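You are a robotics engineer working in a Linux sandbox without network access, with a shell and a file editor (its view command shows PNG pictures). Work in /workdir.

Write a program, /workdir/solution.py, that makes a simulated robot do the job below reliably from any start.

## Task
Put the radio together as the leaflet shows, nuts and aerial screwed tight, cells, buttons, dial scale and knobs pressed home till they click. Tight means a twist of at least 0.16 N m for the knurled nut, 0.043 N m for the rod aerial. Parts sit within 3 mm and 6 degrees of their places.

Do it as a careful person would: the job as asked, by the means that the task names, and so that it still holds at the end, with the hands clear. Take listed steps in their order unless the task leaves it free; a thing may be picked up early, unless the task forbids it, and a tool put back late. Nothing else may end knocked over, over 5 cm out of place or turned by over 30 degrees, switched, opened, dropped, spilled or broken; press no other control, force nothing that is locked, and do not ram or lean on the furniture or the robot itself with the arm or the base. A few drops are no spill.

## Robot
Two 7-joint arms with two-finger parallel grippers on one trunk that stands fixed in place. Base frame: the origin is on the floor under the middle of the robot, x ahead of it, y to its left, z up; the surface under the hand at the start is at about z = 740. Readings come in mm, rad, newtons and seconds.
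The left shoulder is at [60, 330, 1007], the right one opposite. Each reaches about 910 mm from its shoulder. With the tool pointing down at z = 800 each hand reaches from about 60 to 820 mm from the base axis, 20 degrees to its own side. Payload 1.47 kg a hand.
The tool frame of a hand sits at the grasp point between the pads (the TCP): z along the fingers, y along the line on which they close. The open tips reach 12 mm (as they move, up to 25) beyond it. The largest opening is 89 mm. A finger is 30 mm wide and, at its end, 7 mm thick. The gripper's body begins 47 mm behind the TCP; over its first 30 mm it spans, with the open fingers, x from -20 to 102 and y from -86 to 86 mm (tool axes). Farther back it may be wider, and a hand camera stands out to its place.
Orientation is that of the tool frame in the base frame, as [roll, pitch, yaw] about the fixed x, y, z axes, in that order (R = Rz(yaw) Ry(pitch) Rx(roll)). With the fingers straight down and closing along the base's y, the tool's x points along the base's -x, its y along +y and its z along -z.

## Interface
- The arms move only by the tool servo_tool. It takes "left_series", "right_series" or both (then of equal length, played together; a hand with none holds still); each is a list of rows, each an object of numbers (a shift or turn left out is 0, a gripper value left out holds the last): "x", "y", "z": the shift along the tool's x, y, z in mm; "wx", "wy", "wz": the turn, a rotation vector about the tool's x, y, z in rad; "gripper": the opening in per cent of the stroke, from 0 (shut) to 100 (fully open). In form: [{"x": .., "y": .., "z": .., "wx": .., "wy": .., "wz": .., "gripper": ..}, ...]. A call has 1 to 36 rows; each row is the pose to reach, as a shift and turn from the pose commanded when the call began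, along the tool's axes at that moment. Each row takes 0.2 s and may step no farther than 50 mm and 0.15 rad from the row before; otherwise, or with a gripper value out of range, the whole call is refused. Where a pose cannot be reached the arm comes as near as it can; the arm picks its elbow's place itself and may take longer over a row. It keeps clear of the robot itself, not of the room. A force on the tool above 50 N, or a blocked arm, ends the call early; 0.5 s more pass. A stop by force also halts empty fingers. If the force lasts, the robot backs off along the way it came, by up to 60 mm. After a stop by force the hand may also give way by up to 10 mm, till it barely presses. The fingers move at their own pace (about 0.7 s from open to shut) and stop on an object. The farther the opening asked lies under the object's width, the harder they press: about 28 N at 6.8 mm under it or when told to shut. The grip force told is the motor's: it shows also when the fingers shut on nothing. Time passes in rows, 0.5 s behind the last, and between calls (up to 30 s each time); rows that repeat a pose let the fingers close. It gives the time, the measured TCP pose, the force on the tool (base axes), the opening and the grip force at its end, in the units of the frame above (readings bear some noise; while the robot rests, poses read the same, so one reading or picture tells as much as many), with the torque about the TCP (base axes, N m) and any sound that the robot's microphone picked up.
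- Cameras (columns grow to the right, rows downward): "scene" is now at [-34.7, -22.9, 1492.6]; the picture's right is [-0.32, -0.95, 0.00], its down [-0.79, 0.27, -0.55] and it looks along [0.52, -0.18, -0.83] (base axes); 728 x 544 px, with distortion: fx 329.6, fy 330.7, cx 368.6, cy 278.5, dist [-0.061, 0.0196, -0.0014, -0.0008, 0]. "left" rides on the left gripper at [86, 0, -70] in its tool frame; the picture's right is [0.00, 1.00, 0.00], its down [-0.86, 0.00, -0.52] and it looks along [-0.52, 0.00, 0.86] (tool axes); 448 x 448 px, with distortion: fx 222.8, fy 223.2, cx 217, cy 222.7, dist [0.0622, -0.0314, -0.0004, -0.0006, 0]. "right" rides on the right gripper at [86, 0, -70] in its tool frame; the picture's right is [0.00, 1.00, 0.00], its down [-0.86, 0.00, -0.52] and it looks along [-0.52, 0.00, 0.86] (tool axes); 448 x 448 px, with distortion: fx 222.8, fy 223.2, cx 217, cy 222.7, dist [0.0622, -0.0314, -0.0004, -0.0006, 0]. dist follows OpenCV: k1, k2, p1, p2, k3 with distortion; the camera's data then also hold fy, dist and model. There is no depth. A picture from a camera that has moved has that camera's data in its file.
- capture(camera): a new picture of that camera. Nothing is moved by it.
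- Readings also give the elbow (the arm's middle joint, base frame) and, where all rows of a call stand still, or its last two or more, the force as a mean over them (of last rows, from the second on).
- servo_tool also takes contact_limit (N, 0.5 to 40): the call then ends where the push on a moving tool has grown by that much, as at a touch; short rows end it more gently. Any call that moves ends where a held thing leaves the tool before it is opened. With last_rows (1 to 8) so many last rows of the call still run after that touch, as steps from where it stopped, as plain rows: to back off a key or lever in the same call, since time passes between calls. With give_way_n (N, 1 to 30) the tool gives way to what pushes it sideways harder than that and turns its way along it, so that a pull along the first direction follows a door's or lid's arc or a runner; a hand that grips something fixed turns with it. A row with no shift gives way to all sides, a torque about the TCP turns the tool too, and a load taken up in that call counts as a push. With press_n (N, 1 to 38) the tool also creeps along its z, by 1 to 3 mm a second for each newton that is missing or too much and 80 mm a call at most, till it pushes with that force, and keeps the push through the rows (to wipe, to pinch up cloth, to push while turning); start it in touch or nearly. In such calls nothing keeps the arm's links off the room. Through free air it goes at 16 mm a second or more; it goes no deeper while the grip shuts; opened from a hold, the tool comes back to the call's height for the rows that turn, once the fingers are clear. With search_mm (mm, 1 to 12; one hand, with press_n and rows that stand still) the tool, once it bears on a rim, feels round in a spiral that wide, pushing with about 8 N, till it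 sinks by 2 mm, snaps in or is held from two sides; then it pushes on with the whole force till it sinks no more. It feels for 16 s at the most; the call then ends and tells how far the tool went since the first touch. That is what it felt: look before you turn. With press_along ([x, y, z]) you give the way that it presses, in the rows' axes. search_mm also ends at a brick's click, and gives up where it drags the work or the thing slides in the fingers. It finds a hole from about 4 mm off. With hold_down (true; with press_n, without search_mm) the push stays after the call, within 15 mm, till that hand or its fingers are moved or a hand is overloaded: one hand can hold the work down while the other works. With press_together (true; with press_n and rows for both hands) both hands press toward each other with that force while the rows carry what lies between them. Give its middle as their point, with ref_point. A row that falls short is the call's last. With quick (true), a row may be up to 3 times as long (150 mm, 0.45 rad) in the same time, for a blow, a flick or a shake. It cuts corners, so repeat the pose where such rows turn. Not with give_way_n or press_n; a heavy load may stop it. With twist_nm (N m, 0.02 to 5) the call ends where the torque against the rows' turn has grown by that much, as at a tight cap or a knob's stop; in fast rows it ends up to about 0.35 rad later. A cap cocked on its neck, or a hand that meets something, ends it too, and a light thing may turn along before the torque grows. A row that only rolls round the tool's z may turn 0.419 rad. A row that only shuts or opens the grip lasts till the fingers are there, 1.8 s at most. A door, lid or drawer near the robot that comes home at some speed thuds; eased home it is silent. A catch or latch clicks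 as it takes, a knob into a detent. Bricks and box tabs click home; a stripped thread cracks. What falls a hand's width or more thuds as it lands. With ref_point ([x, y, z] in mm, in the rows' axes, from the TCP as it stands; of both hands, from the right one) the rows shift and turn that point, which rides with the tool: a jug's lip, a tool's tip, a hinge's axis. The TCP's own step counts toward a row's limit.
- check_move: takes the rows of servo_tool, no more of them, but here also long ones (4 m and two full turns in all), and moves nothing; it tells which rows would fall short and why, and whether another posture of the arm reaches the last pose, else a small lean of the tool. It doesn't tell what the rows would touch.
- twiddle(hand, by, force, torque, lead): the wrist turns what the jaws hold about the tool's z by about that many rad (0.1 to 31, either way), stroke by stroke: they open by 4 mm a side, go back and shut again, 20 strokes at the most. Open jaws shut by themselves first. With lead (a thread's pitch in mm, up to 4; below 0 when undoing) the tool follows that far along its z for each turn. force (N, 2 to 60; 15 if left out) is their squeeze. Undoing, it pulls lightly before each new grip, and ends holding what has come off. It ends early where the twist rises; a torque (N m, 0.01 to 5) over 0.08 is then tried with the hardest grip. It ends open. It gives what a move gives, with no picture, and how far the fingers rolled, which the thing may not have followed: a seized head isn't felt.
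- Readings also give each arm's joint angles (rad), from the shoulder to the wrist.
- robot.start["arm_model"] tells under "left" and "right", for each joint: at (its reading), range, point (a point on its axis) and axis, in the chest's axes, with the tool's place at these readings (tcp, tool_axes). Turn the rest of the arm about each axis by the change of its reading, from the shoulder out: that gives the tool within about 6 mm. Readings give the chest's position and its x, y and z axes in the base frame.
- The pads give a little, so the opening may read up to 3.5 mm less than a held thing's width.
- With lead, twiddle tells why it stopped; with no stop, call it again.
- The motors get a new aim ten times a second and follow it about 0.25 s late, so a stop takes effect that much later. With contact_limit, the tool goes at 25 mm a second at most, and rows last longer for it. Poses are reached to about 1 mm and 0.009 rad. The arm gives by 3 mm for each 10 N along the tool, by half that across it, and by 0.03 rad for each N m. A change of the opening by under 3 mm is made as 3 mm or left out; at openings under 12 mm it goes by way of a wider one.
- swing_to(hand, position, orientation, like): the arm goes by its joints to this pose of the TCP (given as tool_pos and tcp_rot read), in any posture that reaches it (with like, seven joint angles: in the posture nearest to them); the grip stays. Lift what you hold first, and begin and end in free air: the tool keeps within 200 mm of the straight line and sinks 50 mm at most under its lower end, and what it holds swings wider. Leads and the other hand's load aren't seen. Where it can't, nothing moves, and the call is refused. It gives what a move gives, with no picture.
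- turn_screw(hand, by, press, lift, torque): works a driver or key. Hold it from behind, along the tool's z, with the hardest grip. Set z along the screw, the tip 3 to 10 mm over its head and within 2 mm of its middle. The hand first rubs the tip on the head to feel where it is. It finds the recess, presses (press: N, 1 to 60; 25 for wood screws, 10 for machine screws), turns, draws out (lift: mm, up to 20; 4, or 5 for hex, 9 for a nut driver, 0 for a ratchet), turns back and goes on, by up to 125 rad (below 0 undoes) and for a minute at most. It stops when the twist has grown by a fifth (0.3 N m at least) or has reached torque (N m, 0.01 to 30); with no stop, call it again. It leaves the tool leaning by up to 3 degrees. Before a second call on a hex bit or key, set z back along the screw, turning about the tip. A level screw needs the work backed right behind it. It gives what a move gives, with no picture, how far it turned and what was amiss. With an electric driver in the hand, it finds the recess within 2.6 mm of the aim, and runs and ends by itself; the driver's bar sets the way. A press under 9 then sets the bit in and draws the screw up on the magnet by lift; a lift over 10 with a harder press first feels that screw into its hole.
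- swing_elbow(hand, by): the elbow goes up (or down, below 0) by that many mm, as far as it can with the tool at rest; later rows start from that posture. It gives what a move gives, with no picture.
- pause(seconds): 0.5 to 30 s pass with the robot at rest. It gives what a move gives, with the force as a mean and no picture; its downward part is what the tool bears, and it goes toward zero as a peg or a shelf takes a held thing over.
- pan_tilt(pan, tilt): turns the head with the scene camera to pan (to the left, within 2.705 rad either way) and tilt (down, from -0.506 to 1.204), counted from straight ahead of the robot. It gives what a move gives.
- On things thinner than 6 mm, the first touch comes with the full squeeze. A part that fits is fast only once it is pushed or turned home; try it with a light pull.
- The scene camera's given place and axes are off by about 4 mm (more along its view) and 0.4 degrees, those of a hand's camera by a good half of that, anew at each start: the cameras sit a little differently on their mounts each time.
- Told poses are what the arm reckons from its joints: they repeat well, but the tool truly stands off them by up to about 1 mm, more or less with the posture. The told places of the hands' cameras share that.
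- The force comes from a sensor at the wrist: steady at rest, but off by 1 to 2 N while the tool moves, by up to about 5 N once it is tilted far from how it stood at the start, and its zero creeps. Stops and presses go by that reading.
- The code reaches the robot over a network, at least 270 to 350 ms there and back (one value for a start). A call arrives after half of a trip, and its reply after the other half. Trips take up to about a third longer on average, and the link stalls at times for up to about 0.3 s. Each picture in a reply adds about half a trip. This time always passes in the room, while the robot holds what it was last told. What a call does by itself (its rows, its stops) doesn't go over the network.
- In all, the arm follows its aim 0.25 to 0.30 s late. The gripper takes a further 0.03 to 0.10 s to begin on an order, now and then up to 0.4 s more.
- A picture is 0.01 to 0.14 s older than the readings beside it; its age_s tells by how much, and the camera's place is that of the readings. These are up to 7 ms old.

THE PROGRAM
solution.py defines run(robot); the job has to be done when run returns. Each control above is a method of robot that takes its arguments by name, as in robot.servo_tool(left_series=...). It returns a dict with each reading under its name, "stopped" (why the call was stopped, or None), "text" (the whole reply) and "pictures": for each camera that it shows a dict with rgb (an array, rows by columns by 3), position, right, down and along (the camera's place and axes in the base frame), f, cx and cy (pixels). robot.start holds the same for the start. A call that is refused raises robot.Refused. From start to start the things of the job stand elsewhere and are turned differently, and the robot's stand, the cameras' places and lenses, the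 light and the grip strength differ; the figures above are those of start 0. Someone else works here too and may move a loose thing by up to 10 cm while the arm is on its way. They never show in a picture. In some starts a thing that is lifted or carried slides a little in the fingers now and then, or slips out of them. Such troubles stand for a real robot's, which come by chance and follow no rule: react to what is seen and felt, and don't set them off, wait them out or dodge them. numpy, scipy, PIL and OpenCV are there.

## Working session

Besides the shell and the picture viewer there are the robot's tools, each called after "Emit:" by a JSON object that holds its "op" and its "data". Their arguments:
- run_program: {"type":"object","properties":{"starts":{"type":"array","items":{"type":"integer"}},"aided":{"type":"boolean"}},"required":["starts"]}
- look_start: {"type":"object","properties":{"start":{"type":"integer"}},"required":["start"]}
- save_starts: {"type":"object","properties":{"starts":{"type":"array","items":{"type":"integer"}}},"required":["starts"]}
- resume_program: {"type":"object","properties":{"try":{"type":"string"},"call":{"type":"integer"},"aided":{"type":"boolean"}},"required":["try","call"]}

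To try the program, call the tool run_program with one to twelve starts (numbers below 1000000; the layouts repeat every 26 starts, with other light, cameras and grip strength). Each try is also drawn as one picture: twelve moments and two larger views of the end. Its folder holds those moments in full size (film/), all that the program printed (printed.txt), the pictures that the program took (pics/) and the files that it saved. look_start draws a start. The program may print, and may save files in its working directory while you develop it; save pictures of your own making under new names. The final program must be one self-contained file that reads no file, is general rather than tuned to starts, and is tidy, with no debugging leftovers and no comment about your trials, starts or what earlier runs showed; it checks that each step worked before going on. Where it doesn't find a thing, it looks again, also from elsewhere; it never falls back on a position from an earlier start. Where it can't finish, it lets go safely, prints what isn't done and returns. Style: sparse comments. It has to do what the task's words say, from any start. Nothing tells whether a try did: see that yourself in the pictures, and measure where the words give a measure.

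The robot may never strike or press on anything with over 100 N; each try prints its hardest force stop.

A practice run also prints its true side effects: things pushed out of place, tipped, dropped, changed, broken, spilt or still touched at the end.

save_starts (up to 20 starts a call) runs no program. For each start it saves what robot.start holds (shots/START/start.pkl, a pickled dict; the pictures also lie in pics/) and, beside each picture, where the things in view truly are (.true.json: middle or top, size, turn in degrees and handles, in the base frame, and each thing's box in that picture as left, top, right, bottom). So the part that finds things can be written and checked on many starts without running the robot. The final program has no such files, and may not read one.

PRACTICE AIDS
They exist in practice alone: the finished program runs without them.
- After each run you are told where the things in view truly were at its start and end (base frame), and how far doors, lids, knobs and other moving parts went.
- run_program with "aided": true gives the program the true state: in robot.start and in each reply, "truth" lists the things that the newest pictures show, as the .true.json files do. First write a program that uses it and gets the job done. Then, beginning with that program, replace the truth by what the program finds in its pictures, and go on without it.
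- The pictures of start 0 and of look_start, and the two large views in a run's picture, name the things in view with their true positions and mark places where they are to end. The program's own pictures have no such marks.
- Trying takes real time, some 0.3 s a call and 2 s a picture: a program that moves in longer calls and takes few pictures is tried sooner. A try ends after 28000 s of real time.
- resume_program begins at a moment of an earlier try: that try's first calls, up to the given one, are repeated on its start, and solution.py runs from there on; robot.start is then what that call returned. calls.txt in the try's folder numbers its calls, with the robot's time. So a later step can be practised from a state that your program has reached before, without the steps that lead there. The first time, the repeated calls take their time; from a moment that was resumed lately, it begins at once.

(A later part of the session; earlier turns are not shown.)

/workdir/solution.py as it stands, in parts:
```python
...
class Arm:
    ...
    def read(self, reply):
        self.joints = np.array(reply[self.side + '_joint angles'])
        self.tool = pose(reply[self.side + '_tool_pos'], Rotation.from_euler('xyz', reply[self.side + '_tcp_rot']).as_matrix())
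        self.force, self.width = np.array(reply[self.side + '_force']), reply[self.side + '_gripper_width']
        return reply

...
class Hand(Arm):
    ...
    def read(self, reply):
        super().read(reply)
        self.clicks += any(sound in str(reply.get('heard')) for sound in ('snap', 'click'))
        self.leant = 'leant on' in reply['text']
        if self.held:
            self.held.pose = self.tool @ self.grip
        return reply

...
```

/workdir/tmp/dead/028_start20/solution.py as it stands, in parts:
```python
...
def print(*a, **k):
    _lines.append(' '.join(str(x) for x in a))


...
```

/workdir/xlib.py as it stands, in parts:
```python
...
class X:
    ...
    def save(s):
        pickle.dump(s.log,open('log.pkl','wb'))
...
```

View /workdir/tmp/a.png

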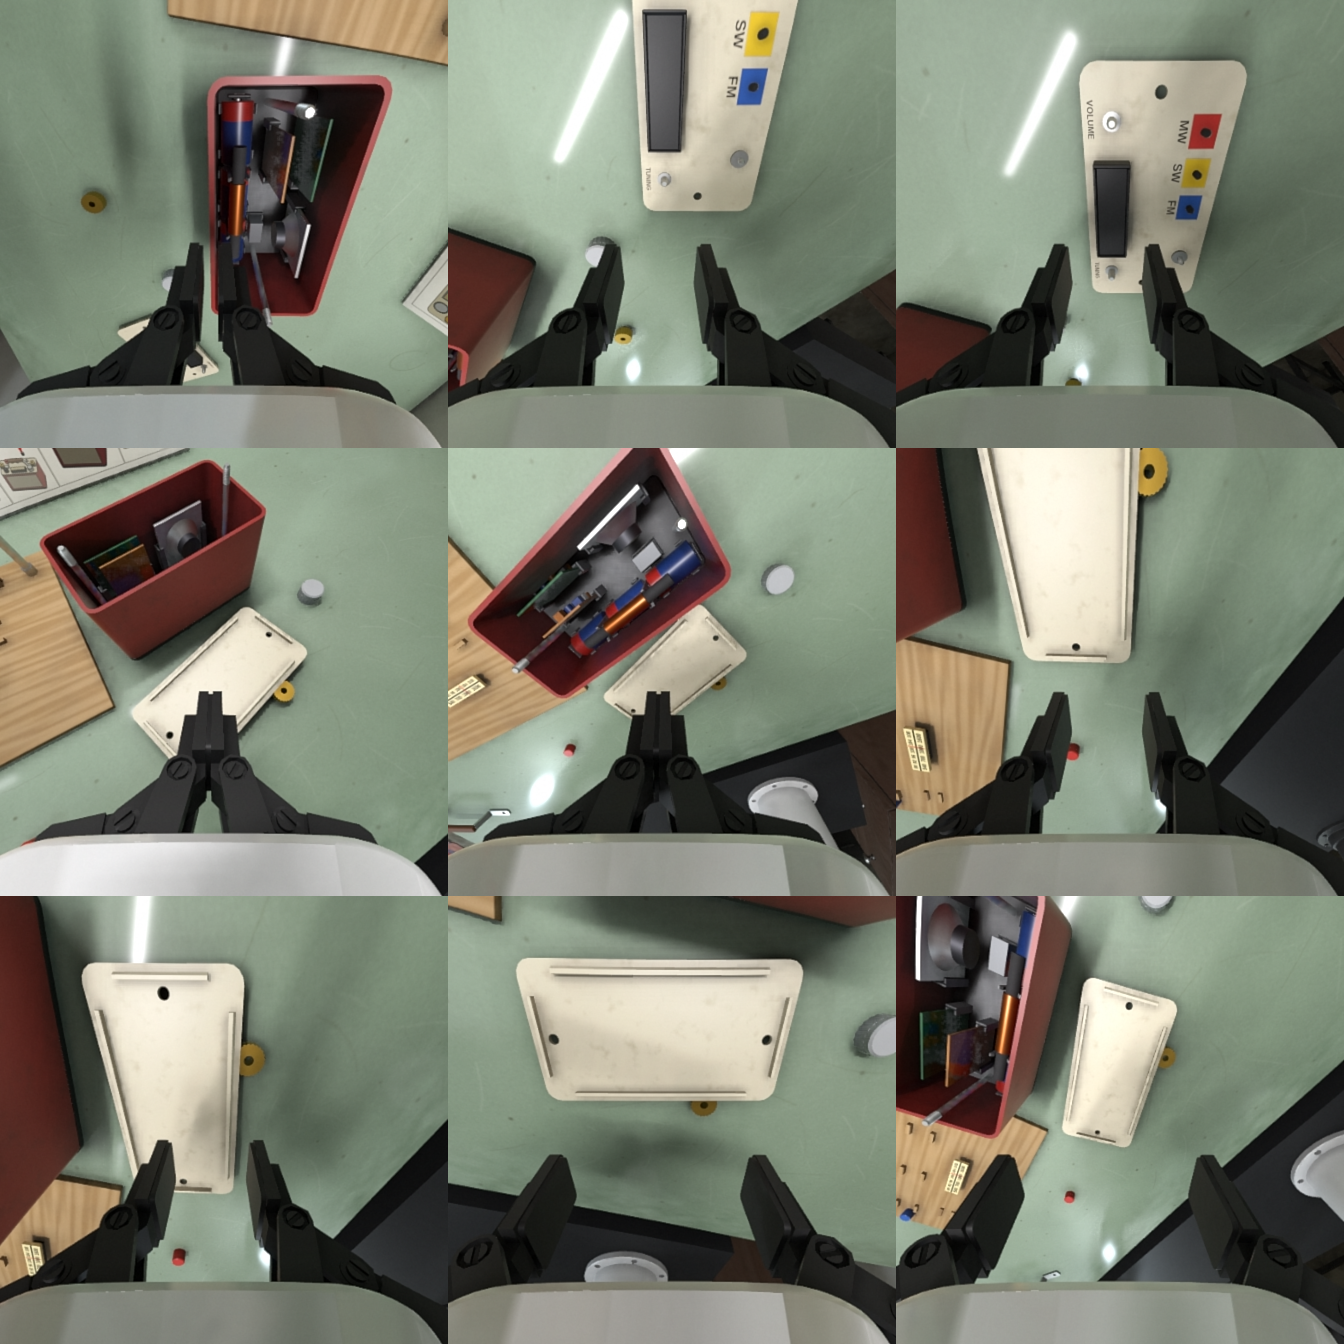

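```bash
cd /workdir && sed -n 36,50p src/30_parts.py; sed -n 92,143p src/30_parts.py; sed -n '/^def settle/,/^def search/p' src/50_vision.py; sed -n '/^def colour_fit/,/^def judge/p' src/50_vision.py; grep -n "^TELLS" -A4 src/*.py; cat ov.py; cat runs/063_start155/pics/491_right.json
```

```text
    outer, inner = outline(178, 92, 10), outline(170.6, 84.6, 6.3)
    return [*((extrude(np.array([outer[k - 1], outer[k], inner[k], inner[k - 1]]), 0, 88), 'maroon') for k in range(len(outer))),
            (box(-76, 76, -46.3, -46, 7.5, 80.5), 'olive')]


def panel_solids():
    solids = [(extrude(outline(178, 92, 10), 5.2, 9.2), 'cream'), (slab(160, 74, 0, 5.2), 'rough'), (slab(73.3, 23.3, 9.2, 20, (0, -28)), 'dark'),
              (disc(6.6, 9.2, 10, (44, 29)), 'steel'), (lathe((2, 9.2), (2, 17.5), (1, 19), at=(44, 29), sides=16), 'steel')]
    for x, colour in zip(STEM_XS, ('red', 'yellow', 'blue')):
        solids += [(slab(20, 16, 9.2, 9.35, (x, 29)), colour), (lathe((2.2, 9.2), (2.2, 15), (1.2, 16.5), at=(x, 29), sides=16), 'dark')]
    for s in SIDES:
        solids += [(disc(3.2, 9.2, 9.35, (s * 75, 0), 16), 'plain'), (disc(5.6, 9.2, 9.8, (s * 60, -28)), 'steel'),
                   (lathe((3, 9.2), (3, 18.5), (2, 20), at=(s * 60, -28), sides=16), 'steel')]
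    return solids

SOLIDS['case'] = [*moved(pose(6 * Z), SOLIDS['cabinet']), SOLIDS['chassis'][0], *SOLIDS['chassis'][-2:]]

# What is left out of searches, and what is taken for background, where that is not simply the thing's shape.
COVERS = {'tray': SOLIDS['tray'][-4:],
          'leaflet': [(apply(turn(X, lean), box(x, x + 43, 0, 1, z, z + 39)), 'paper')
                      for lean, length in ((-29, 300), (-89, 200)) for x in range(-215, 215, 43) for z in range(-2, length, 39)]}
GROUNDS = {'tray': [SOLIDS['tray'][0], (DIAL_REST, 'dark')]}
HOMES = {'amplifier': pose((-14, 87, 8)), 'tuner': pose((62, 87, 8)), 'aerial': pose((122, 88, 8)), 'dial scale': pose((14, -36, 16))}
BOARDS = ('amplifier', 'tuner')
FLAT = ('chassis', 'tray', 'leaflet')
CAPS = ('red button', 'yellow button', 'blue button', 'volume knob', 'tuning knob')
ROUND, ROLLERS, TWO_WAY = (*CAPS, 'nut', 'aerial'), ('cell', 'rod'), ('chassis', 'cabinet', 'dial scale')
HEADINGS = dict.fromkeys(('tray', 'leaflet', *BOARDS), (-135, -45))
DECKS = {'tray': 8, 'chassis': 11, 'panel': 9.2}
ALOFT = TABLE + 10  # ground above this is the radio
# A patch that is red, unlike its twin half a turn away: its points, the way it faces and the redness that parts the two.
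TELLS = {'cabinet': (np.array([(x, 46, z) for x in range(-63, 64, 14) for z in range(20, 71, 10)]), Y, 0.26),
         'dial scale': (np.array([(7.25, y, 3.8) for y in np.linspace(-7, 7, 60)]), Z, 0.38)}
# The colours of the components on a board's front, by the heights of their rows.
COMPONENTS = {'amplifier': {46: ('navy', 'navy', 'copper'), 35: ('grey', 'navy', 'copper'), 24: ('copper', 'navy', 'copper')},
              'tuner': {35.5: ('dark', 'copper', 'navy', 'dark'), 24.5: ('copper', 'navy', 'copper', 'dark')}}
# The ways in which a part can lie on the table, each as its direction that then points up.
UPS = {'transformer': (Z, X, -X, Y, -Y), 'speaker': (Z, -Z, np.array([0, 0.74, -0.67])), 'amplifier': (Y, -Y), 'tuner': (Y, -Y),
       'cell': (Z, X), 'rod': (Z,), 'cabinet': (Z, Y, -Y), 'panel': (Z,), 'handle': (Z, Y, -Y, -Z), 'dial scale': (Z, -Z), 'aerial': (X, -X),
       **dict.fromkeys((*CAPS, 'nut'), (Z, X, -X, -Z))}


@functools.lru_cache(None)
def shape_of(kind):
    size = np.ptp(np.concatenate([points for points, _ in SOLIDS[kind]]), axis=0).max()
    return Shape(SOLIDS[kind], max(1.2, size / 60))


def fingertip(opening):
    """How far the fingers reach beyond the tool's point."""
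    return np.sqrt(55 ** 2 - (opening / 2 - 9) ** 2) - 30.04


@functools.lru_cache(None)
def fingers(opening):
    pad, tip, knuckle = opening / 2, fingertip(opening), 58 + 0.32 * opening
    profiles = ((15.2, ((pad, tip), (pad + 7, tip), (pad + 7, tip - 12), (pad, tip - 12))),
                (15.6, ((pad, tip - 11), (pad + 12, tip - 11), (pad + 14, tip - 44), (pad, tip - 44))),
                (12, ((pad, tip - 42), (pad + 14, tip - 42), (pad + 28, tip - 48), (knuckle, tip - 59), (knuckle, -77), (20, -77), (min(pad, 20), -47))))
    return Shape([(np.array([(x, s * y, z) for y, z in profile for x in (-half, half)]), 'rough') for s in SIDES for half, profile in profiles], 3.0)


WRIST = Shape([(solid, 'rough') for solid in (
    np.r_[box(-20, 29, -52, 52, -47, -77), box(-21, 38, -53, 53, -77, -100)], slab(76, 106, -145, -90), disc(45, -260, -145, sides=16), box(-58, -33, -18, 18, -120, -80),
    np.array([(x, y, z) for x, z in ((102, -77), (84, -62), (72, -72), (38, -115), (38, -128), (92, -90)) for y in (-20, 20)]))], 7.0)


def settle(thing, views, others, tilt=0.0):
    """Fits and judges a thing that may lean by about so much, or lies flat on the ground."""
    freedom = (5, 5, 4, tilt, tilt, 0.2) if tilt else (5, 5, 0.1 if thing.shape.radius > 80 else 1, 1e-3, 1e-3, 0.2)
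    if racked(thing):
        freedom = (5, 5, 0.1, 0.03, 1e-3, 0.2)
    windows = (10, 8, 6, 5, 4, 3, 2, 1.2) if thing.shape.radius > 150 else (6, 5, 4, 3, 2, 1.2) if thing.shape.radius > 35 else (4, 3, 2, 1.2)
    thing.quality = judge(thing, views, fit([thing], views, others, windows, freedom, axes=levelled(thing.pose)[:3, :3])[0])
    return thing


def resting_poses(kind, material, views, world, inside, count, lean):
    """Random poses that put the part on the ground under pixels of a material: upright, or with a lean lying any way."""
    shape = shape_of(kind)
    faces = shape.face[shape.material == MATERIALS.index(material)]
    pixels = [view.blobs(material, shape.radius) for view in views]
    pixels = [p[RANDOM.integers(len(p), size=min(10 * len(p), 9000))] if len(p) else p for p in pixels]
    rays = np.concatenate([view.rays(p) for view, p in zip(views, pixels)])
    eyes = np.concatenate([np.tile(view.pose[:3, 3], (len(p), 1)) for view, p in zip(views, pixels)])
    n = len(rays)
    if not n:
        return np.zeros((0, 4, 4))
    rests = np.array([align(up, Z) for up in (UPS[kind][0], *UPS[kind])] if lean else [np.eye(3)])
    leaning = RANDOM.normal(size=(n, 3)) * (lean, lean, 0) * (RANDOM.random((n, 1)) < 0.5)
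    headings = RANDOM.uniform(*(HEADINGS.get(kind, (-180, 180)) if not lean else (-180, 180)), (n, 1))
    R = rot(leaning) @ rot(headings * DEG * Z) @ rests[RANDOM.integers(len(rests), size=n)]
    spot = np.einsum('nij,nj->ni', R, faces[RANDOM.integers(len(faces), size=n)])
    height = spot[:, 2] - (R[:, 2] @ shape.corners[::len(shape.corners) // 150 + 1].T).min(1)
    level = RANDOM.choice(world.levels(kind), n)
    at = eyes + rays * ((height + level - eyes[:, 2]) / np.minimum(rays[:, 2], -0.05))[:, None]
    agreed = sum(view.lookup(view.evidence(material), view.project(at))[0] for view in views)
    poses = np.tile(np.eye(4), (n, 1, 1))
    poses[:, :3, :3], poses[:, :3, 3] = R, at - spot
    ground = world.ground(at - spot + R @ shape.middle, kind)
    borne = (level > ground - 4) & ((level < ground + 4) | (ground > ALOFT))
    return RANDOM.permutation(poses[inside(at - spot) & (agreed > 0.7) & borne])[:count]


def search(kind, views, world, inside, others, hints=(), count=1500, keep=6, lean=0.0):
def colour_fit(thing, views):
    """Mean colour evidence over a thing, and from 0 to 1 whether enough of it shows."""
    total, seen, whole = np.hstack([view.score(thing.shape, thing.pose[None], 600) for view in views])
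    return total.sum() / (seen.sum() + 15), seen.sum() / (seen.sum() + 40) * min(0.55 + (seen / (whole + 1)).max(), 1)


def spill(thing, views):
    """The share of a thing's surroundings that has its main colours too, as it would have inside something larger."""
    alike, whole = 0, 10
    materials = [MATERIALS[k] for k in np.flatnonzero(np.bincount(thing.shape.material) > 0.2 * len(thing.shape.material))]
    for view in views:
        if view.shows(thing.middle, thing.shape.radius):
            mask = view.silhouette(thing.shape.solids, thing.pose, 5)
            ring = (cv2.dilate(mask, np.ones((7, 7))) > mask) & (view.taken == 0)
            alike += np.any([view.evidence(m)[ring] > 1 for m in materials if m in COLOURS], axis=0).sum()
            whole += ring.sum()
    return alike / whole


def judge(thing, views, edges):
src/30_parts.py:108:TELLS = {'cabinet': (np.array([(x, 46, z) for x in range(-63, 64, 14) for z in range(20, 71, 10)]), Y, 0.26),
src/30_parts.py-109-         'dial scale': (np.array([(7.25, y, 3.8) for y in np.linspace(-7, 7, 60)]), Z, 0.38)}
src/30_parts.py-110-# The colours of the components on a board's front, by the heights of their rows.
src/30_parts.py-111-COMPONENTS = {'amplifier': {46: ('navy', 'navy', 'copper'), 35: ('grey', 'navy', 'copper'), 24: ('copper', 'navy', 'copper')},
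src/30_parts.py-112-              'tuner': {35.5: ('dark', 'copper', 'navy', 'dark'), 24.5: ('copper', 'navy', 'copper', 'dark')}}
"""ov.py run n[:kinds] ... : overlays of the believed poses (as of the next capture if +) on logged pictures"""
from dz import *
run=sys.argv[1]; ims=[]; size=int(sys.argv[2])
for a in sys.argv[3:]:
    n,*k=a.split(':'); w,arms,vs=replay(run,(int(n),)); v=vs[0]; kinds=k[0].split(',') if k else []
    ths=[t for t in w.besides() if any(t.kind.startswith(x) for x in kinds) and v.shows(t.middle,t.shape.radius)]
    ims.append(label(overlay(v,ths,size if ths else size/448,others=[t for t in w.besides() if t not in ths],whole=not ths,pad=14),n))
sheet(ims)
{"position": [447.8, -272.9, 917.7], "right": [0.2866, -0.958, -0.0073], "down": [-0.8182, -0.2487, 0.5183], "along": [-0.4984, -0.1426, -0.8551], "f": 222.8, "cx": 217.0, "cy": 222.7, "fy": 223.2, "dist": [0.0622, -0.0314, -0.0004, -0.0006, 0], "model": "radial", "age_s": 0.025}
```

```bash
cd /workdir && sed -n '/^class View/,/^def fit/p' src/50_vision.py | head -150; cat src/15_colour.py | cut -c1-200
```

```text
class View:
    """A hand camera's picture, with its edges, its colours and the pixels that are spoken for."""

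    def __init__(self, arm, picture):
        self.arm, self.rgb, self.opening = arm, picture['rgb'], round(max(arm.width, 0))
        self.told = pose(picture['position'], rot(rotvec(np.transpose([picture[k] for k in ('right', 'down', 'along')]))))
        arm.eyes.append(apply(inv(arm.tool), picture['position']))
        self.tool = self.told @ inv(pose(np.mean(arm.eyes, 0), MOUNT[:3, :3]))
        self.focal, self.centre = np.float32([picture['f'], picture['fy']]), np.float32([picture['cx'], picture['cy']])
        self.lens = [float(k) for k in picture['dist'][:4]]
        smooth = cv2.GaussianBlur(self.rgb.astype(np.float32), (0, 0), 0.6)
        root = np.sqrt(smooth / 255 + 0.02)
        self.gx, self.gy = cv2.Scharr(root, -1, 1, 0) / 32, cv2.Scharr(root, -1, 0, 1) / 32
        self.fingers = self.silhouette(fingers(self.opening).solids, self.tool, 7)
        self.fingers[381:] = 1
        self.colours = np.log((smooth / self.table_colour(smooth) + 0.06) / 1.06) @ OPPONENTS
        self.blank = (smooth.max(2) > 240) | (np.abs(self.colours - (-1.1, 0, 0)) < (0.35, 0.06, 0.06)).all(2)  # glare or deep shade
        self.on_table = 0.3 * likelihood(self.colours, 'table') + 0.12
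        self.decks, self.behind, self.maps = [], self.on_table, {}
        self.cover([])

    @property
    def pose(self):
        return self.told @ self.arm.mount

    def table_colour(self, image):
        """The table's colour here: the cast is the camera's own, the exposure changes from picture to picture."""
        colours = np.log(image[:256:4, ::4].reshape(-1, 3) + 1) @ OPPONENTS
        if self.arm.cast is None:
            purple = colours[:, 1] + 0.5 * colours[:, 2]
            self.arm.cast = np.median(colours[purple < np.percentile(purple, 20) + 0.1], axis=0)
        green = colours[(np.abs(colours - self.arm.cast) < (0.6, 0.05, 0.05)).all(1)]
        brightness = np.percentile(green[:, 0], 60) if len(green) > 200 else self.arm.cast[0]
        return np.exp(np.float32([brightness, *self.arm.cast[1:]]) @ np.linalg.inv(OPPONENTS))

    def pixels(self, local):
        x, y = (local[..., k] / np.maximum(local[..., 2], 5) for k in (0, 1))
        k1, k2, p1, p2 = self.lens
        r2 = np.minimum(x * x + y * y, 2.2)
        scale = 1 + r2 * (k1 + k2 * r2) + 2 * (p1 * y + p2 * x)
        return np.stack([x * scale + p2 * r2, y * scale + p1 * r2], -1) * self.focal + self.centre

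    def project(self, points):
        return self.pixels(apply(inv(self.pose), points))

    def rays(self, pixels):
        flat = (pixels - self.centre) / self.focal
        for _ in range(3):
            flat = flat + (pixels - self.pixels(np.c_[flat, np.ones(len(flat))] * 100)) / self.focal
        return np.c_[flat, np.ones(len(flat))] @ self.pose[:3, :3].T

    def table_points(self, pixels):
        rays, eye = self.rays(pixels), self.pose[:3, 3]
        return eye + rays * (TABLE - eye[2]) / np.minimum(rays[:, 2:], -0.01)

    def draw(self, image, solids, T):
        to_camera = inv(self.pose) @ T
        for points, _ in solids:
            local = apply(to_camera, points)
            if local[:, 2].max() > 20:
                cv2.fillConvexPoly(image, cv2.convexHull(np.round(self.pixels(local)).astype(np.int32)), 1)

    def silhouette(self, solids, T, blur):
        mask = np.zeros(self.rgb.shape[:2], np.uint8)
        self.draw(mask, solids, T)
        return cv2.dilate(mask, np.ones((blur, blur)))

    def cover(self, things, bare=()):
        """Leaves the fingers, the room and known things out of searches; the tray and bare decks count as background."""
        height, width = self.fingers.shape
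        room = self.arm.world.from_edge(self.table_points(np.mgrid[2:height:4, 2:width:4].reshape(2, -1).T[:, ::-1])) < 16
        mask = np.zeros_like(self.fingers)
        for thing in things:
            if thing not in bare and self.shows(thing.middle, thing.shape.radius):
                self.draw(mask, COVERS.get(thing.kind, thing.shape.solids), thing.pose)
        self.taken = self.fingers | cv2.resize(room.reshape(height // 4, -1).astype(np.uint8), (width, height)) | cv2.dilate(mask, np.ones((5, 5)))
        decks = [thing for thing in things if thing.kind == 'tray' or thing in bare]
        if decks != self.decks:
            self.decks, self.behind, self.maps = decks, self.on_table + self.on_decks(decks), {}

    def on_decks(self, decks):
        """For each pixel, the density of its colour if it shows the topmost deck there."""
        density = 0
        for deck in sorted(decks, key=lowest):
            solids = GROUNDS.get(deck.kind, deck.shape.solids)
            density = density * cv2.dilate(1 - self.silhouette(solids, deck.pose, 1), np.ones((7, 7)))
            for material in COLOURS.keys() & {material for _, material in solids}:
                mask = self.silhouette([solid for solid in solids if solid[1] == material], deck.pose, 11)
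                density = density + mask * likelihood(self.colours, material) * (0.33 if material == 'wood' else 0.7)
        return density

    def shows(self, point, radius=0):
        x, y, z = apply(inv(self.pose), point)
        return max(abs(x), abs(y)) < z + 1.4 * radius

    def evidence(self, material):
        """For each pixel, how much more it looks like the material than like what things lie on."""
        if material not in self.maps:
            ratio = np.log((likelihood(self.colours, material) + 0.03) / self.behind)
            self.maps = dict([*self.maps.items()][-7:] + [(material, np.clip(ratio, 2 * self.blank - 2, 2).astype(np.float32))])
        return self.maps[material]

    def blobs(self, material, radius):
        """The free pixels of a material, without areas of it that are far too large for a part of that radius."""
        mask = (self.evidence(material) > 0.7) & (self.taken == 0)
        size = int(4.5 * radius * self.focal[0] / (self.pose[2, 3] - TABLE))
        return np.argwhere(mask & (cv2.blur(mask.astype(np.float32), (size, size)) < 0.3 + radius / 200))[:, ::-1]

    def lookup(self, image, pixels):
        """Values at pixels, and which of those are free; 0 elsewhere."""
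        size = np.array(self.taken.shape[::-1])
        index = np.clip(pixels + 0.5, 0, size - 1).astype(np.int32)
        column, row = index[..., 0], index[..., 1]
        free = (column > 0) & (row > 0) & (column < size[0] - 1) & (self.taken[row, column] == 0)
        return image[row, column] * free, free

    def hue(self, points):
        """The middling red and blue at those of the points that are free."""
        (red, free), (blue, _) = (self.lookup(self.colours[..., k], self.project(points)) for k in (1, 2))
        return np.median([red[free], blue[free]], axis=1) if free.any() else np.full(2, np.nan)

    def score(self, shape, poses, samples):
        """For each pose of a shape: the colour evidence summed over it, its free pixels and all its pixels."""
        to_camera = (inv(self.pose) @ poses).astype(np.float32)
        R, p = to_camera[:, :3, :3].transpose(0, 2, 1), to_camera[:, None, :3, 3]
        local, normal = shape.face[:samples].astype(np.float32) @ R + p, shape.normal[:samples].astype(np.float32) @ R
        area = np.maximum(-np.einsum('ijk,ijk->ij', local, normal), 0) / np.maximum(local[..., 2], 20) ** 3
        area *= self.focal.prod() * shape.area / area.shape[1] * WEIGHTS[shape.material[:samples]]
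        pixels, total, seen = self.pixels(local), 0, 0
        for k in np.unique(shape.material[:samples]):
            if MATERIALS[k] in COLOURS:
                chosen = shape.material[:samples] == k
                values, free = self.lookup(self.evidence(MATERIALS[k]), pixels[:, chosen])
                total, seen = total + (values * area[:, chosen]).sum(1), seen + (free * area[:, chosen]).sum(1)
        return np.array([total, seen, area.sum(1)])

    def visible_edges(self, shape, T, others):
        """Indices of the edge samples that nothing hides."""
        eye = self.pose[:3, 3]
        index = shape.edges_seen(apply(inv(T), eye))
        pixels = self.project(apply(T, shape.edge[index]))
        index = index[(pixels > 3).all(1) & (pixels < (self.rgb.shape[1] - 4, 384)).all(1)]
        sight = apply(T, shape.middle) - eye
        for other, U in [(fingers(self.opening), self.tool)] + [(thing.shape, thing.pose) for thing in others]:
            offset = apply(U, other.middle) - eye
            aside = offset - sight * np.clip(offset @ sight / (sight @ sight), 0, 1)
            if len(index) and np.linalg.norm(aside) < other.radius + shape.radius:
                index = index[~other.hides(apply(inv(U) @ T, shape.edge[index]), apply(inv(U), eye))]
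        return index

# Colours relative to the table top, as logarithms: brightness, red and blue over green; then their spreads
# in brightness, saturation and hue.
COLOURS = {
    'table': (-0.08, 0, 0, 0.27, 0.035, 0.025), 'wood': (-0.08, 0.3, -0.16, 0.22, 0.05, 0.035), 'paper': (0, 0.13, 0.09, 0.45, 0.07, 0.07),
    'grey': (-0.38, 0.1, 0.15, 0.35, 0.03, 0.03), 'dark': (-1.05, 0.11, 0.13, 0.33, 0.05, 0.06), 'steel': (-0.15, 0.11, 0.11, 0.45, 0.04, 0.05),
    'light': (-0.08, 0.1, 0.15, 0.36, 0.03, 0.03), 'iron': (-0.65, 0.09, 0.11, 0.4, 0.05, 0.08), 'red': (-0.47, 1.02, 0.04, 0.3, 0.26, 0.08),
    'yellow': (-0.1, 0.26, -0.81, 0.4, 0.25, 0.05), 'blue': (-0.43, -0.24, 0.6, 0.28, 0.2, 0.06), 'navy': (-0.76, -0.16, 0.67, 0.28, 0.17, 0.08),
    'brass': (-0.45, 0.29, -0.65, 0.38, 0.14, 0.055), 'copper': (-0.6, 0.64, -0.49, 0.36, 0.2, 0.06), 'cream': (0.22, 0.15, 0.02, 0.2, 0.025, 0.025),
    'ivory': (0.2, 0.16, -0.15, 0.3, 0.06, 0.04), 'maroon': (-1.05, 0.72, -0.02, 0.38, 0.19, 0.07), 'olive': (-0.35, 0.1, -0.05, 0.3, 0.05, 0.04),
    'brown': (-0.47, 0.42, -0.07, 0.2, 0.08, 0.045), 'amber': (-0.65, 0.47, -0.4, 0.33, 0.18, 0.08), 'green': (-0.95, -0.2, -0.3, 0.35, 0.16, 0.18),
    'chrome': (-0.2, 0.15, 0, 0.45, 0.13, 0.07), 'label': (-0.2, 0.26, -0.75, 0.45, 0.25, 0.05)}
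NEUTRAL = np.array([0.1, 0.14])
MATERIALS = [*COLOURS, 'plain', 'rough']
# Its label is all that tells the transformer from the chassis and from shadows.
WEIGHTS = np.float32([5 if material == 'label' else 1 for material in MATERIALS])
```

```bash
cd /workdir && cmp solution.py tmp/final_063.py && echo same && wc -l solution.py && python3 -c "import ast;ast.parse(open('solution.py').read());print('ok')" && grep -n "open(\|truth\|np.save\|imwrite\|pickle\|np.load" solution.py; grep -c "#" solution.py; ls runs | tail -20; cat inside.py
```

```text
same
2253 solution.py
ok
31
061_start7
061_start9
062_start142
062_start143
062_start144
062_start145
062_start146
062_start147
062_start148
062_start149
062_start150
063_start151
063_start152
063_start153
063_start154
063_start155
063_start156
063_start157
063_start158
063_start159
import sys,glob,numpy as np
from PIL import Image
run,starts=sys.argv[1],sys.argv[2:]
W=Image.new('RGB',(448*3,448*((len(starts)+2)//3)))
for k,s in enumerate(starts):
    fs=sorted(glob.glob(f'runs/{run}_start{s}/pics/*_right.png'),key=lambda p:int(p.split('/')[-1].split('_')[0]))
    red=[]
    for f in fs:
        a=np.asarray(Image.open(f).convert('RGB').resize((112,112))).astype(float)
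        red.append(((a[...,0]>1.6*a[...,1])&(a[...,0]>20)).mean())
    j=max(i for i,r in enumerate(red) if r>0.9*max(red))
    print(s,fs[j],np.round(red[j-3:j+3],2))
    W.paste(Image.open(fs[j+1]).point(lambda v:255*(v/255)**0.65),(448*(k%3),448*(k//3)))
W.save('tmp/a.png')
```

```bash
cd /workdir && for s in 151 152 153 154 155 156 157 158 159; do echo "== $s"; ls runs/063_start$s; tail -12 runs/063_start$s/printed.txt; done
```

```text
== 151
calls.txt
film
film.png
pics
printed.txt
solution.py
cabinet: the cabinet has slipped out of the right hand
The radio is put together.
== 152
calls.txt
film
film.png
pics
printed.txt
solution.py
The radio is put together.
== 153
calls.txt
film
film.png
pics
printed.txt
solution.py
The radio is put together.
== 154
calls.txt
film
film.png
pics
printed.txt
solution.py
transformer: the transformer has slipped out of the right hand
transformer: the transformer has slipped out of the right hand
The radio is put together.
== 155
calls.txt
film
film.png
pics
printed.txt
solution.py
panel: the fingers found 3.3 mm, not the panel
panel: the fingers found 3.6 mm, not the panel
panel: the fingers found 0.0 mm, not the panel
panel: the fingers found 3.9 mm, not the panel
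panel: the fingers found 3.3 mm, not the panel
panel: the fingers found 3.9 mm, not the panel
panel: the fingers found 0.0 mm, not the panel
panel: the fingers found 0.0 mm, not the panel
panel: the fingers found 0.0 mm, not the panel
panel: the right hand met something over the panel
the panel could not be fitted
Not done: panel, handle, nut, nut, red button, yellow button, blue button, dial scale, volume knob, tuning knob, aerial
== 156
calls.txt
film
film.png
pics
printed.txt
solution.py
The radio is put together.
== 157
calls.txt
film
film.png
pics
printed.txt
solution.py
The radio is put together.
== 158
calls.txt
film
film.png
pics
printed.txt
solution.py
The radio is put together.
== 159
calls.txt
film
film.png
pics
printed.txt
solution.py
The radio is put together.
```

View /workdir/runs/063_start154/film.png

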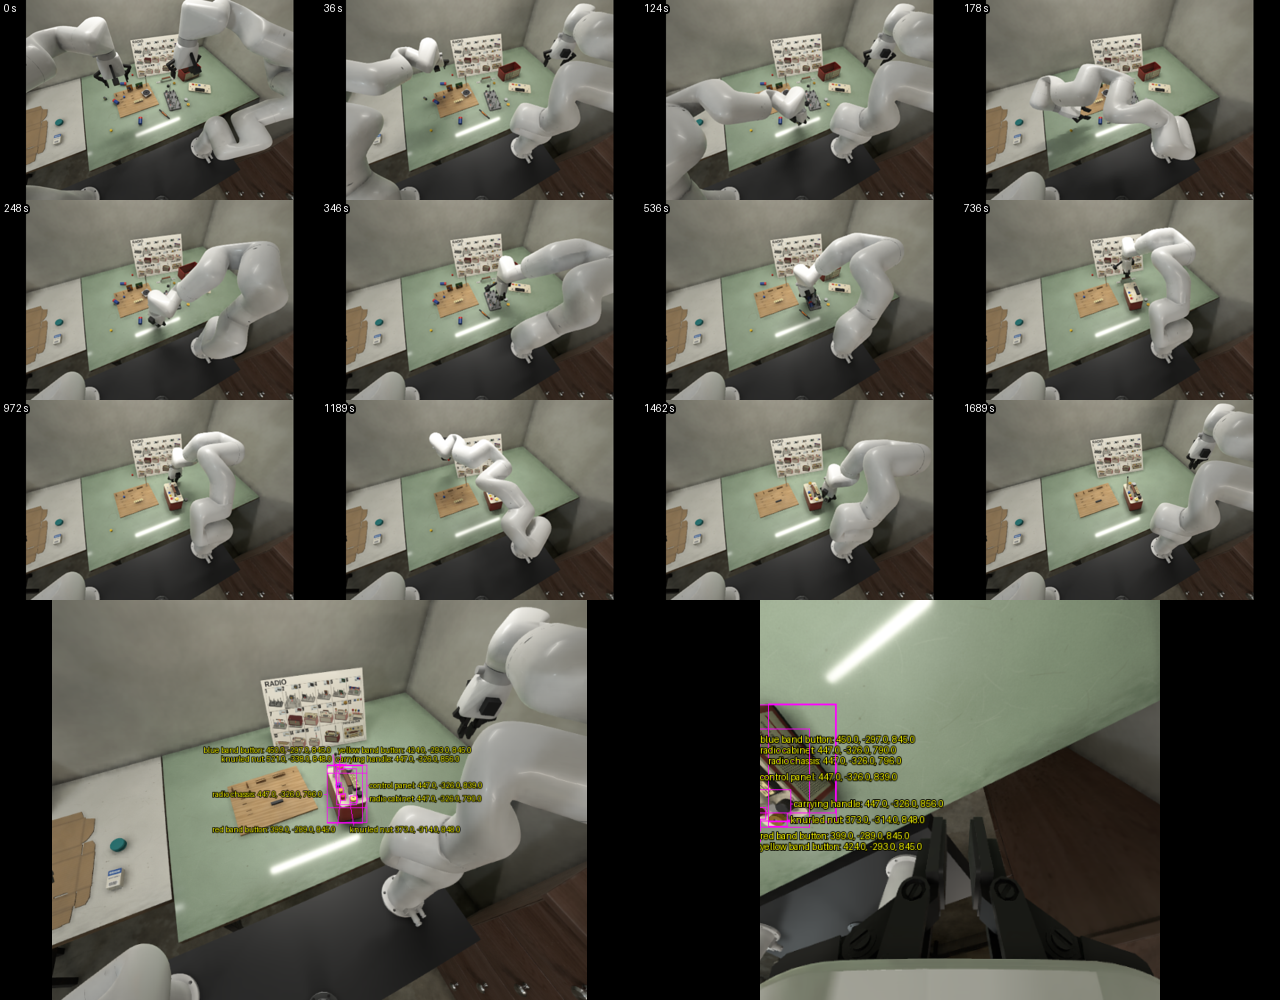

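```bash
cd /workdir && python3 inside.py 063 151 152 153 154 156 157 158 159; ls runs/063_start154/film; wc -l runs/063_start15*/calls.txt
```

```text
151 runs/063_start151/pics/417_right.png [0.05 0.1  0.19 0.2  0.1  0.  ]
152 runs/063_start152/pics/352_right.png [0.07 0.09 0.19 0.19 0.09 0.03]
153 runs/063_start153/pics/434_right.png [0.07 0.09 0.19 0.19 0.09 0.  ]
154 runs/063_start154/pics/410_right.png [0.06 0.08 0.18 0.18 0.09 0.03]
156 runs/063_start156/pics/405_right.png [0.06 0.07 0.17 0.17 0.08 0.03]
157 runs/063_start157/pics/360_right.png [0.06 0.08 0.17 0.17 0.09 0.  ]
158 runs/063_start158/pics/468_right.png [0.07 0.08 0.16 0.16 0.07 0.  ]
159 runs/063_start159/pics/356_right.png [0.06 0.08 0.17 0.17 0.08 0.  ]
00_0s.png
01_36s.png
02_124s.png
03_178s.png
04_248s.png
05_346s.png
06_536s.png
07_736s.png
08_972s.png
09_1189s.png
10_1462s.png
11_1689s.png
   797 runs/063_start151/calls.txt
   693 runs/063_start152/calls.txt
   774 runs/063_start153/calls.txt
   740 runs/063_start154/calls.txt
   801 runs/063_start155/calls.txt
   706 runs/063_start156/calls.txt
   672 runs/063_start157/calls.txt
   761 runs/063_start158/calls.txt
   680 runs/063_start159/calls.txt
  6624 total
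```

View /workdir/tmp/a.png

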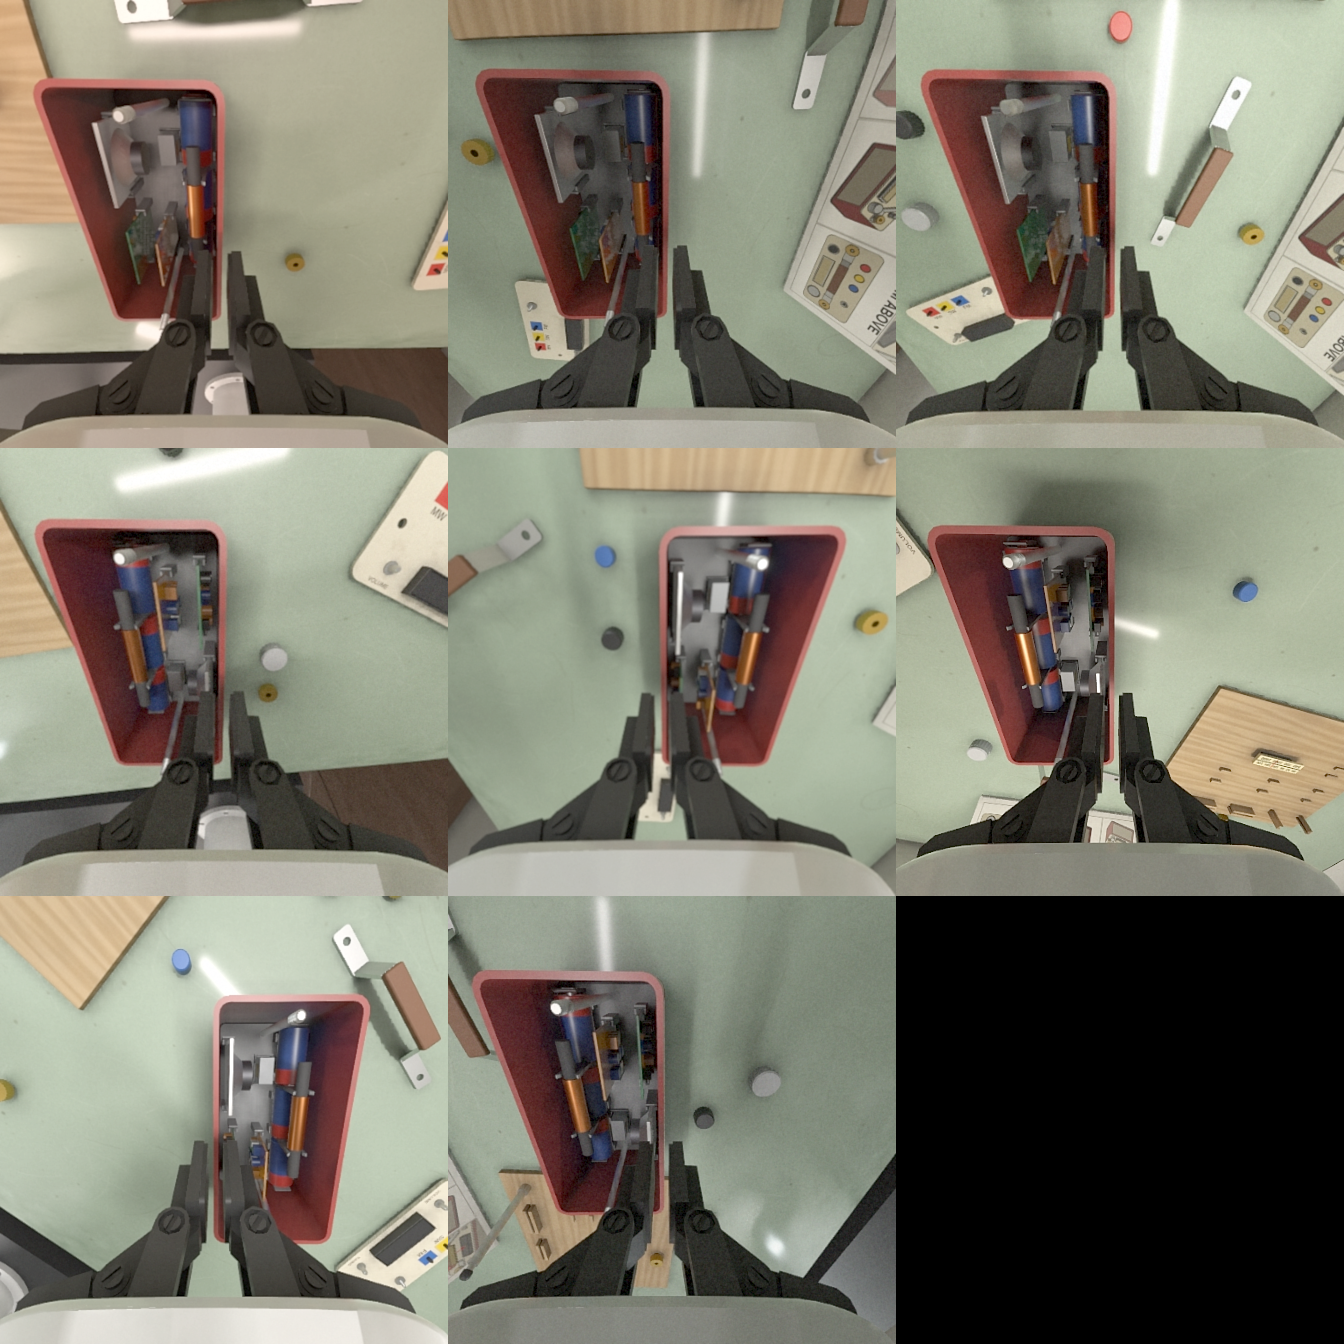

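```bash
cd /workdir && cat > tmp/tops.py <<'E'
import sys,glob,numpy as np
from PIL import Image
run,starts=sys.argv[1],sys.argv[2:]
W=Image.new('RGB',(448*4,448*((len(starts)+3)//4)))
for k,s in enumerate(starts):
    fs=sorted(glob.glob(f'runs/{run}_start{s}/pics/*_right.png'),key=lambda p:int(p.split('/')[-1].split('_')[0]))
    print(s,fs[-3:])
    W.paste(Image.open(fs[-3]).point(lambda v:255*(v/255)**0.8),(448*(k%4),448*(k//4)))
W.save('tmp/tops_063.png')
E
python3 tmp/tops.py 063 151 152 153 154 156 157 158 159; tail -14 runs/063_start154/calls.txt | cut -c1-220
```

```text
151 ['runs/063_start151/pics/826_right.png', 'runs/063_start151/pics/833_right.png', 'runs/063_start151/pics/840_right.png']
152 ['runs/063_start152/pics/722_right.png', 'runs/063_start152/pics/731_right.png', 'runs/063_start152/pics/734_right.png']
153 ['runs/063_start153/pics/801_right.png', 'runs/063_start153/pics/808_right.png', 'runs/063_start153/pics/815_right.png']
154 ['runs/063_start154/pics/769_right.png', 'runs/063_start154/pics/777_right.png', 'runs/063_start154/pics/780_right.png']
156 ['runs/063_start156/pics/734_right.png', 'runs/063_start156/pics/742_right.png', 'runs/063_start156/pics/745_right.png']
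157 ['runs/063_start157/pics/702_right.png', 'runs/063_start157/pics/711_right.png', 'runs/063_start157/pics/714_right.png']
158 ['runs/063_start158/pics/793_right.png', 'runs/063_start158/pics/801_right.png', 'runs/063_start158/pics/804_right.png']
159 ['runs/063_start159/pics/709_right.png', 'runs/063_start159/pics/717_right.png', 'runs/063_start159/pics/720_right.png']
727 1584.5 s twiddle
728 1652.3 s twiddle
729 1671.8 s twiddle
730 1673.1 s pause
731 1674.5 s pause
732 1675.8 s pause
733 1677.5 s servo_tool
734 1678.9 s servo_tool
735 1680.5 s servo_tool
736 1681.5 s servo_tool
737 1683.0 s servo_tool
738 1684.5 s servo_tool
739 1686.0 s servo_tool
740 1688.8 s swing_to
```

View /workdir/tmp/tops_063.png

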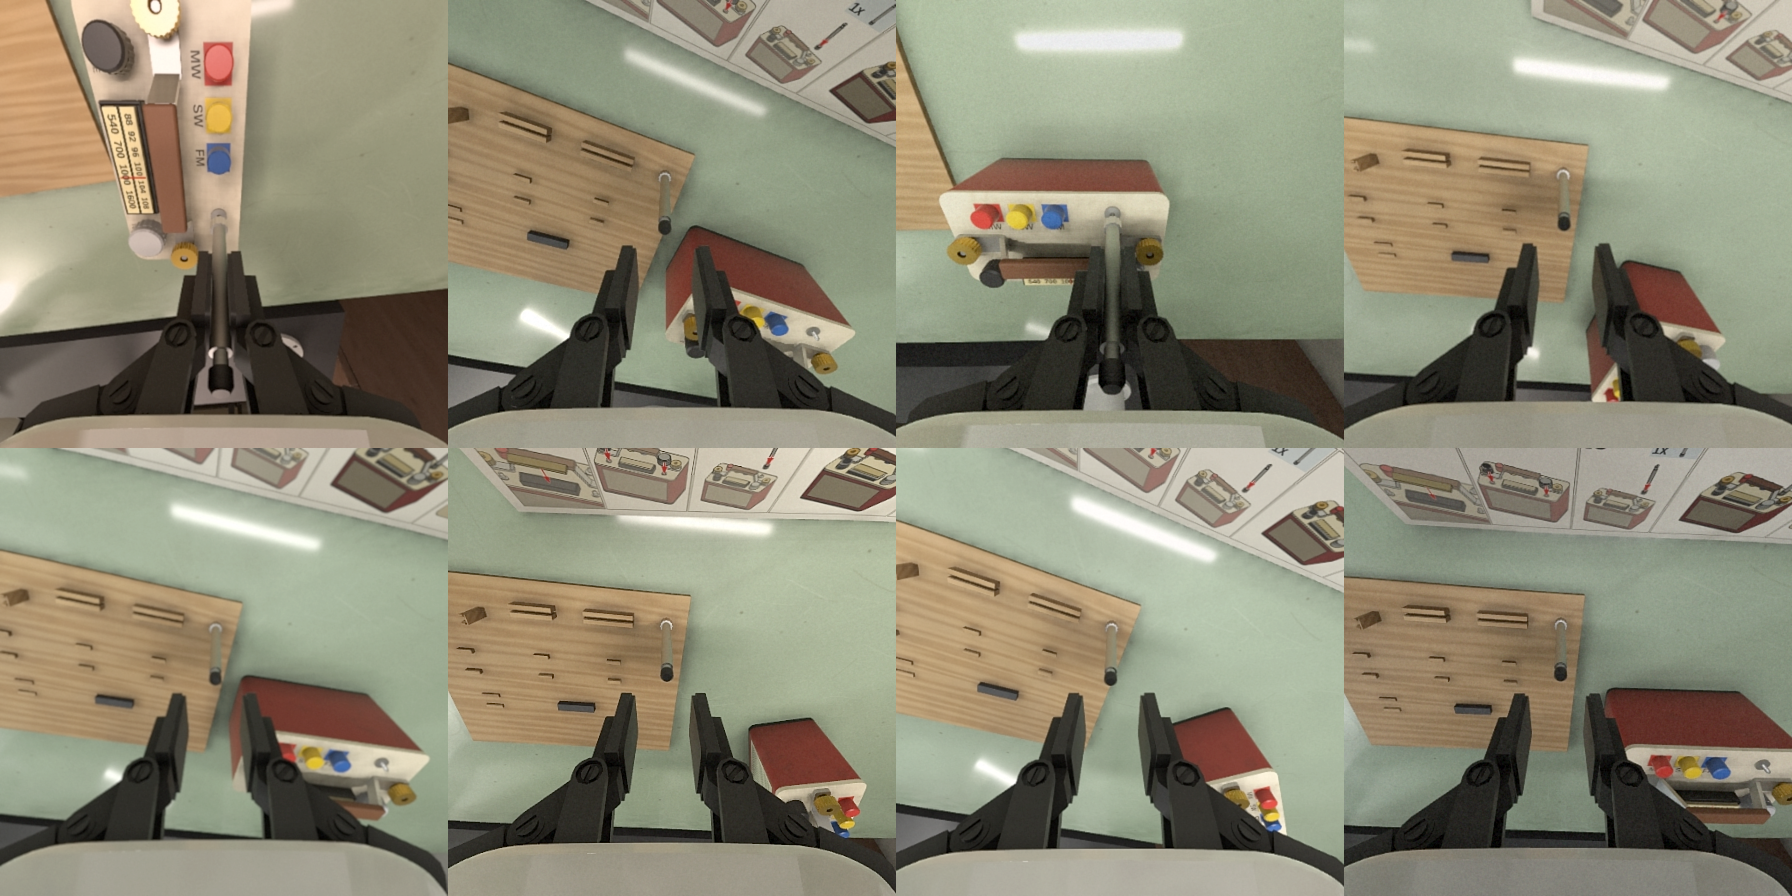

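```bash
cd /workdir && grep -n "#" solution.py | cut -c1-170; grep -n "print(" solution.py; for s in 151 155 159; do cmp solution.py runs/063_start$s/solution.py && echo same$s; done; cmp solution.py runs/062_start142/solution.py && echo same142
```

```text
16:# Millimetres and radians throughout; a pose is a 4 x 4 matrix.
78:# Colours relative to the table top, as logarithms: brightness, red and blue over green; then their spreads
79:# in brightness, saturation and hue.
91:# Its label is all that tells the transformer from the chassis and from shadows.
95:# ---------------------------------------------------------------- shapes
204:# ---------------------------------------------------------------- the kit
205:# A part's frame has x along its length, y toward the radio's back and z up as it rests on the table.
297:# What is left out of searches, and what is taken for background, where that is not simply the thing's shape.
309:ALOFT = TABLE + 10  # ground above this is the radio
310:# A patch that is red, unlike its twin half a turn away: its points, the way it faces and the redness that parts the two.
313:# The colours of the components on a board's front, by the heights of their rows.
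316:# The ways in which a part can lie on the table, each as its direction that then points up.
347:# ---------------------------------------------------------------- arms
470:# ---------------------------------------------------------------- seeing
535:        self.blank = (smooth.max(2) > 240) | (np.abs(self.colours - (-1.1, 0, 0)) < (0.35, 0.06, 0.06)).all(2)  # glare or deep shade
929:# ---------------------------------------------------------------- what lies where
982:        self.table = np.array([600, -290])  # its middle, roughly, till it is measured
1103:# ---------------------------------------------------------------- hands
1256:            # A part that rolls is carried gently: flung from a swing, it could leave the table.
1386:# ---------------------------------------------------------------- the leaflet
1401:# Parts that are large enough for both hands at once: lying the wrong way, they are turned in the air.
1404:# Where a part can be pinched to move it about: the middle, the closing axis, the width and how deep the tips may go.
1465:        # Held by its faces, a board is stood down leaning, and sinks onto its back.
1486:            continue  # its components do not face up
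1539:# ---------------------------------------------------------------- the job
1561:    # ---- looking
1724:    # ---- picking up
1902:            # It is not to roll toward the table's near edge.
1905:            # Upright, it shows its front; lying, it has its openings to the left and right, where a hand can reach in.
2006:    # ---- putting in
2180:    # ---- the whole job
2209:                print(f'{step.kind}: {trouble}')
2240:                print(trouble)
2250:        print(trouble)
2253:    print('Not done: ' + ', '.join(missing) if missing else 'The radio is put together.')
same151
same155
same159
same142
```

```bash
cd /workdir && sed -i 's/Image.open(fs\[-3\])/Image.open(fs[-1])/; s/tops_063/tops_063b/' tmp/tops.py && python3 tmp/tops.py 063 151 152 153 154 156 157 158 159 >/dev/null && python3 - <<'E'
from PIL import Image
import glob
im=Image.open('/workdir/runs/063_start154/film/11_1689s.png'); print(im.size)
w,h=im.size
im.crop((int(w*.44),int(h*.30),int(w*.66),int(h*.60))).resize((800,816),Image.LANCZOS).save('/workdir/tmp/end154.png')
E
```

```text
(640, 400)
```

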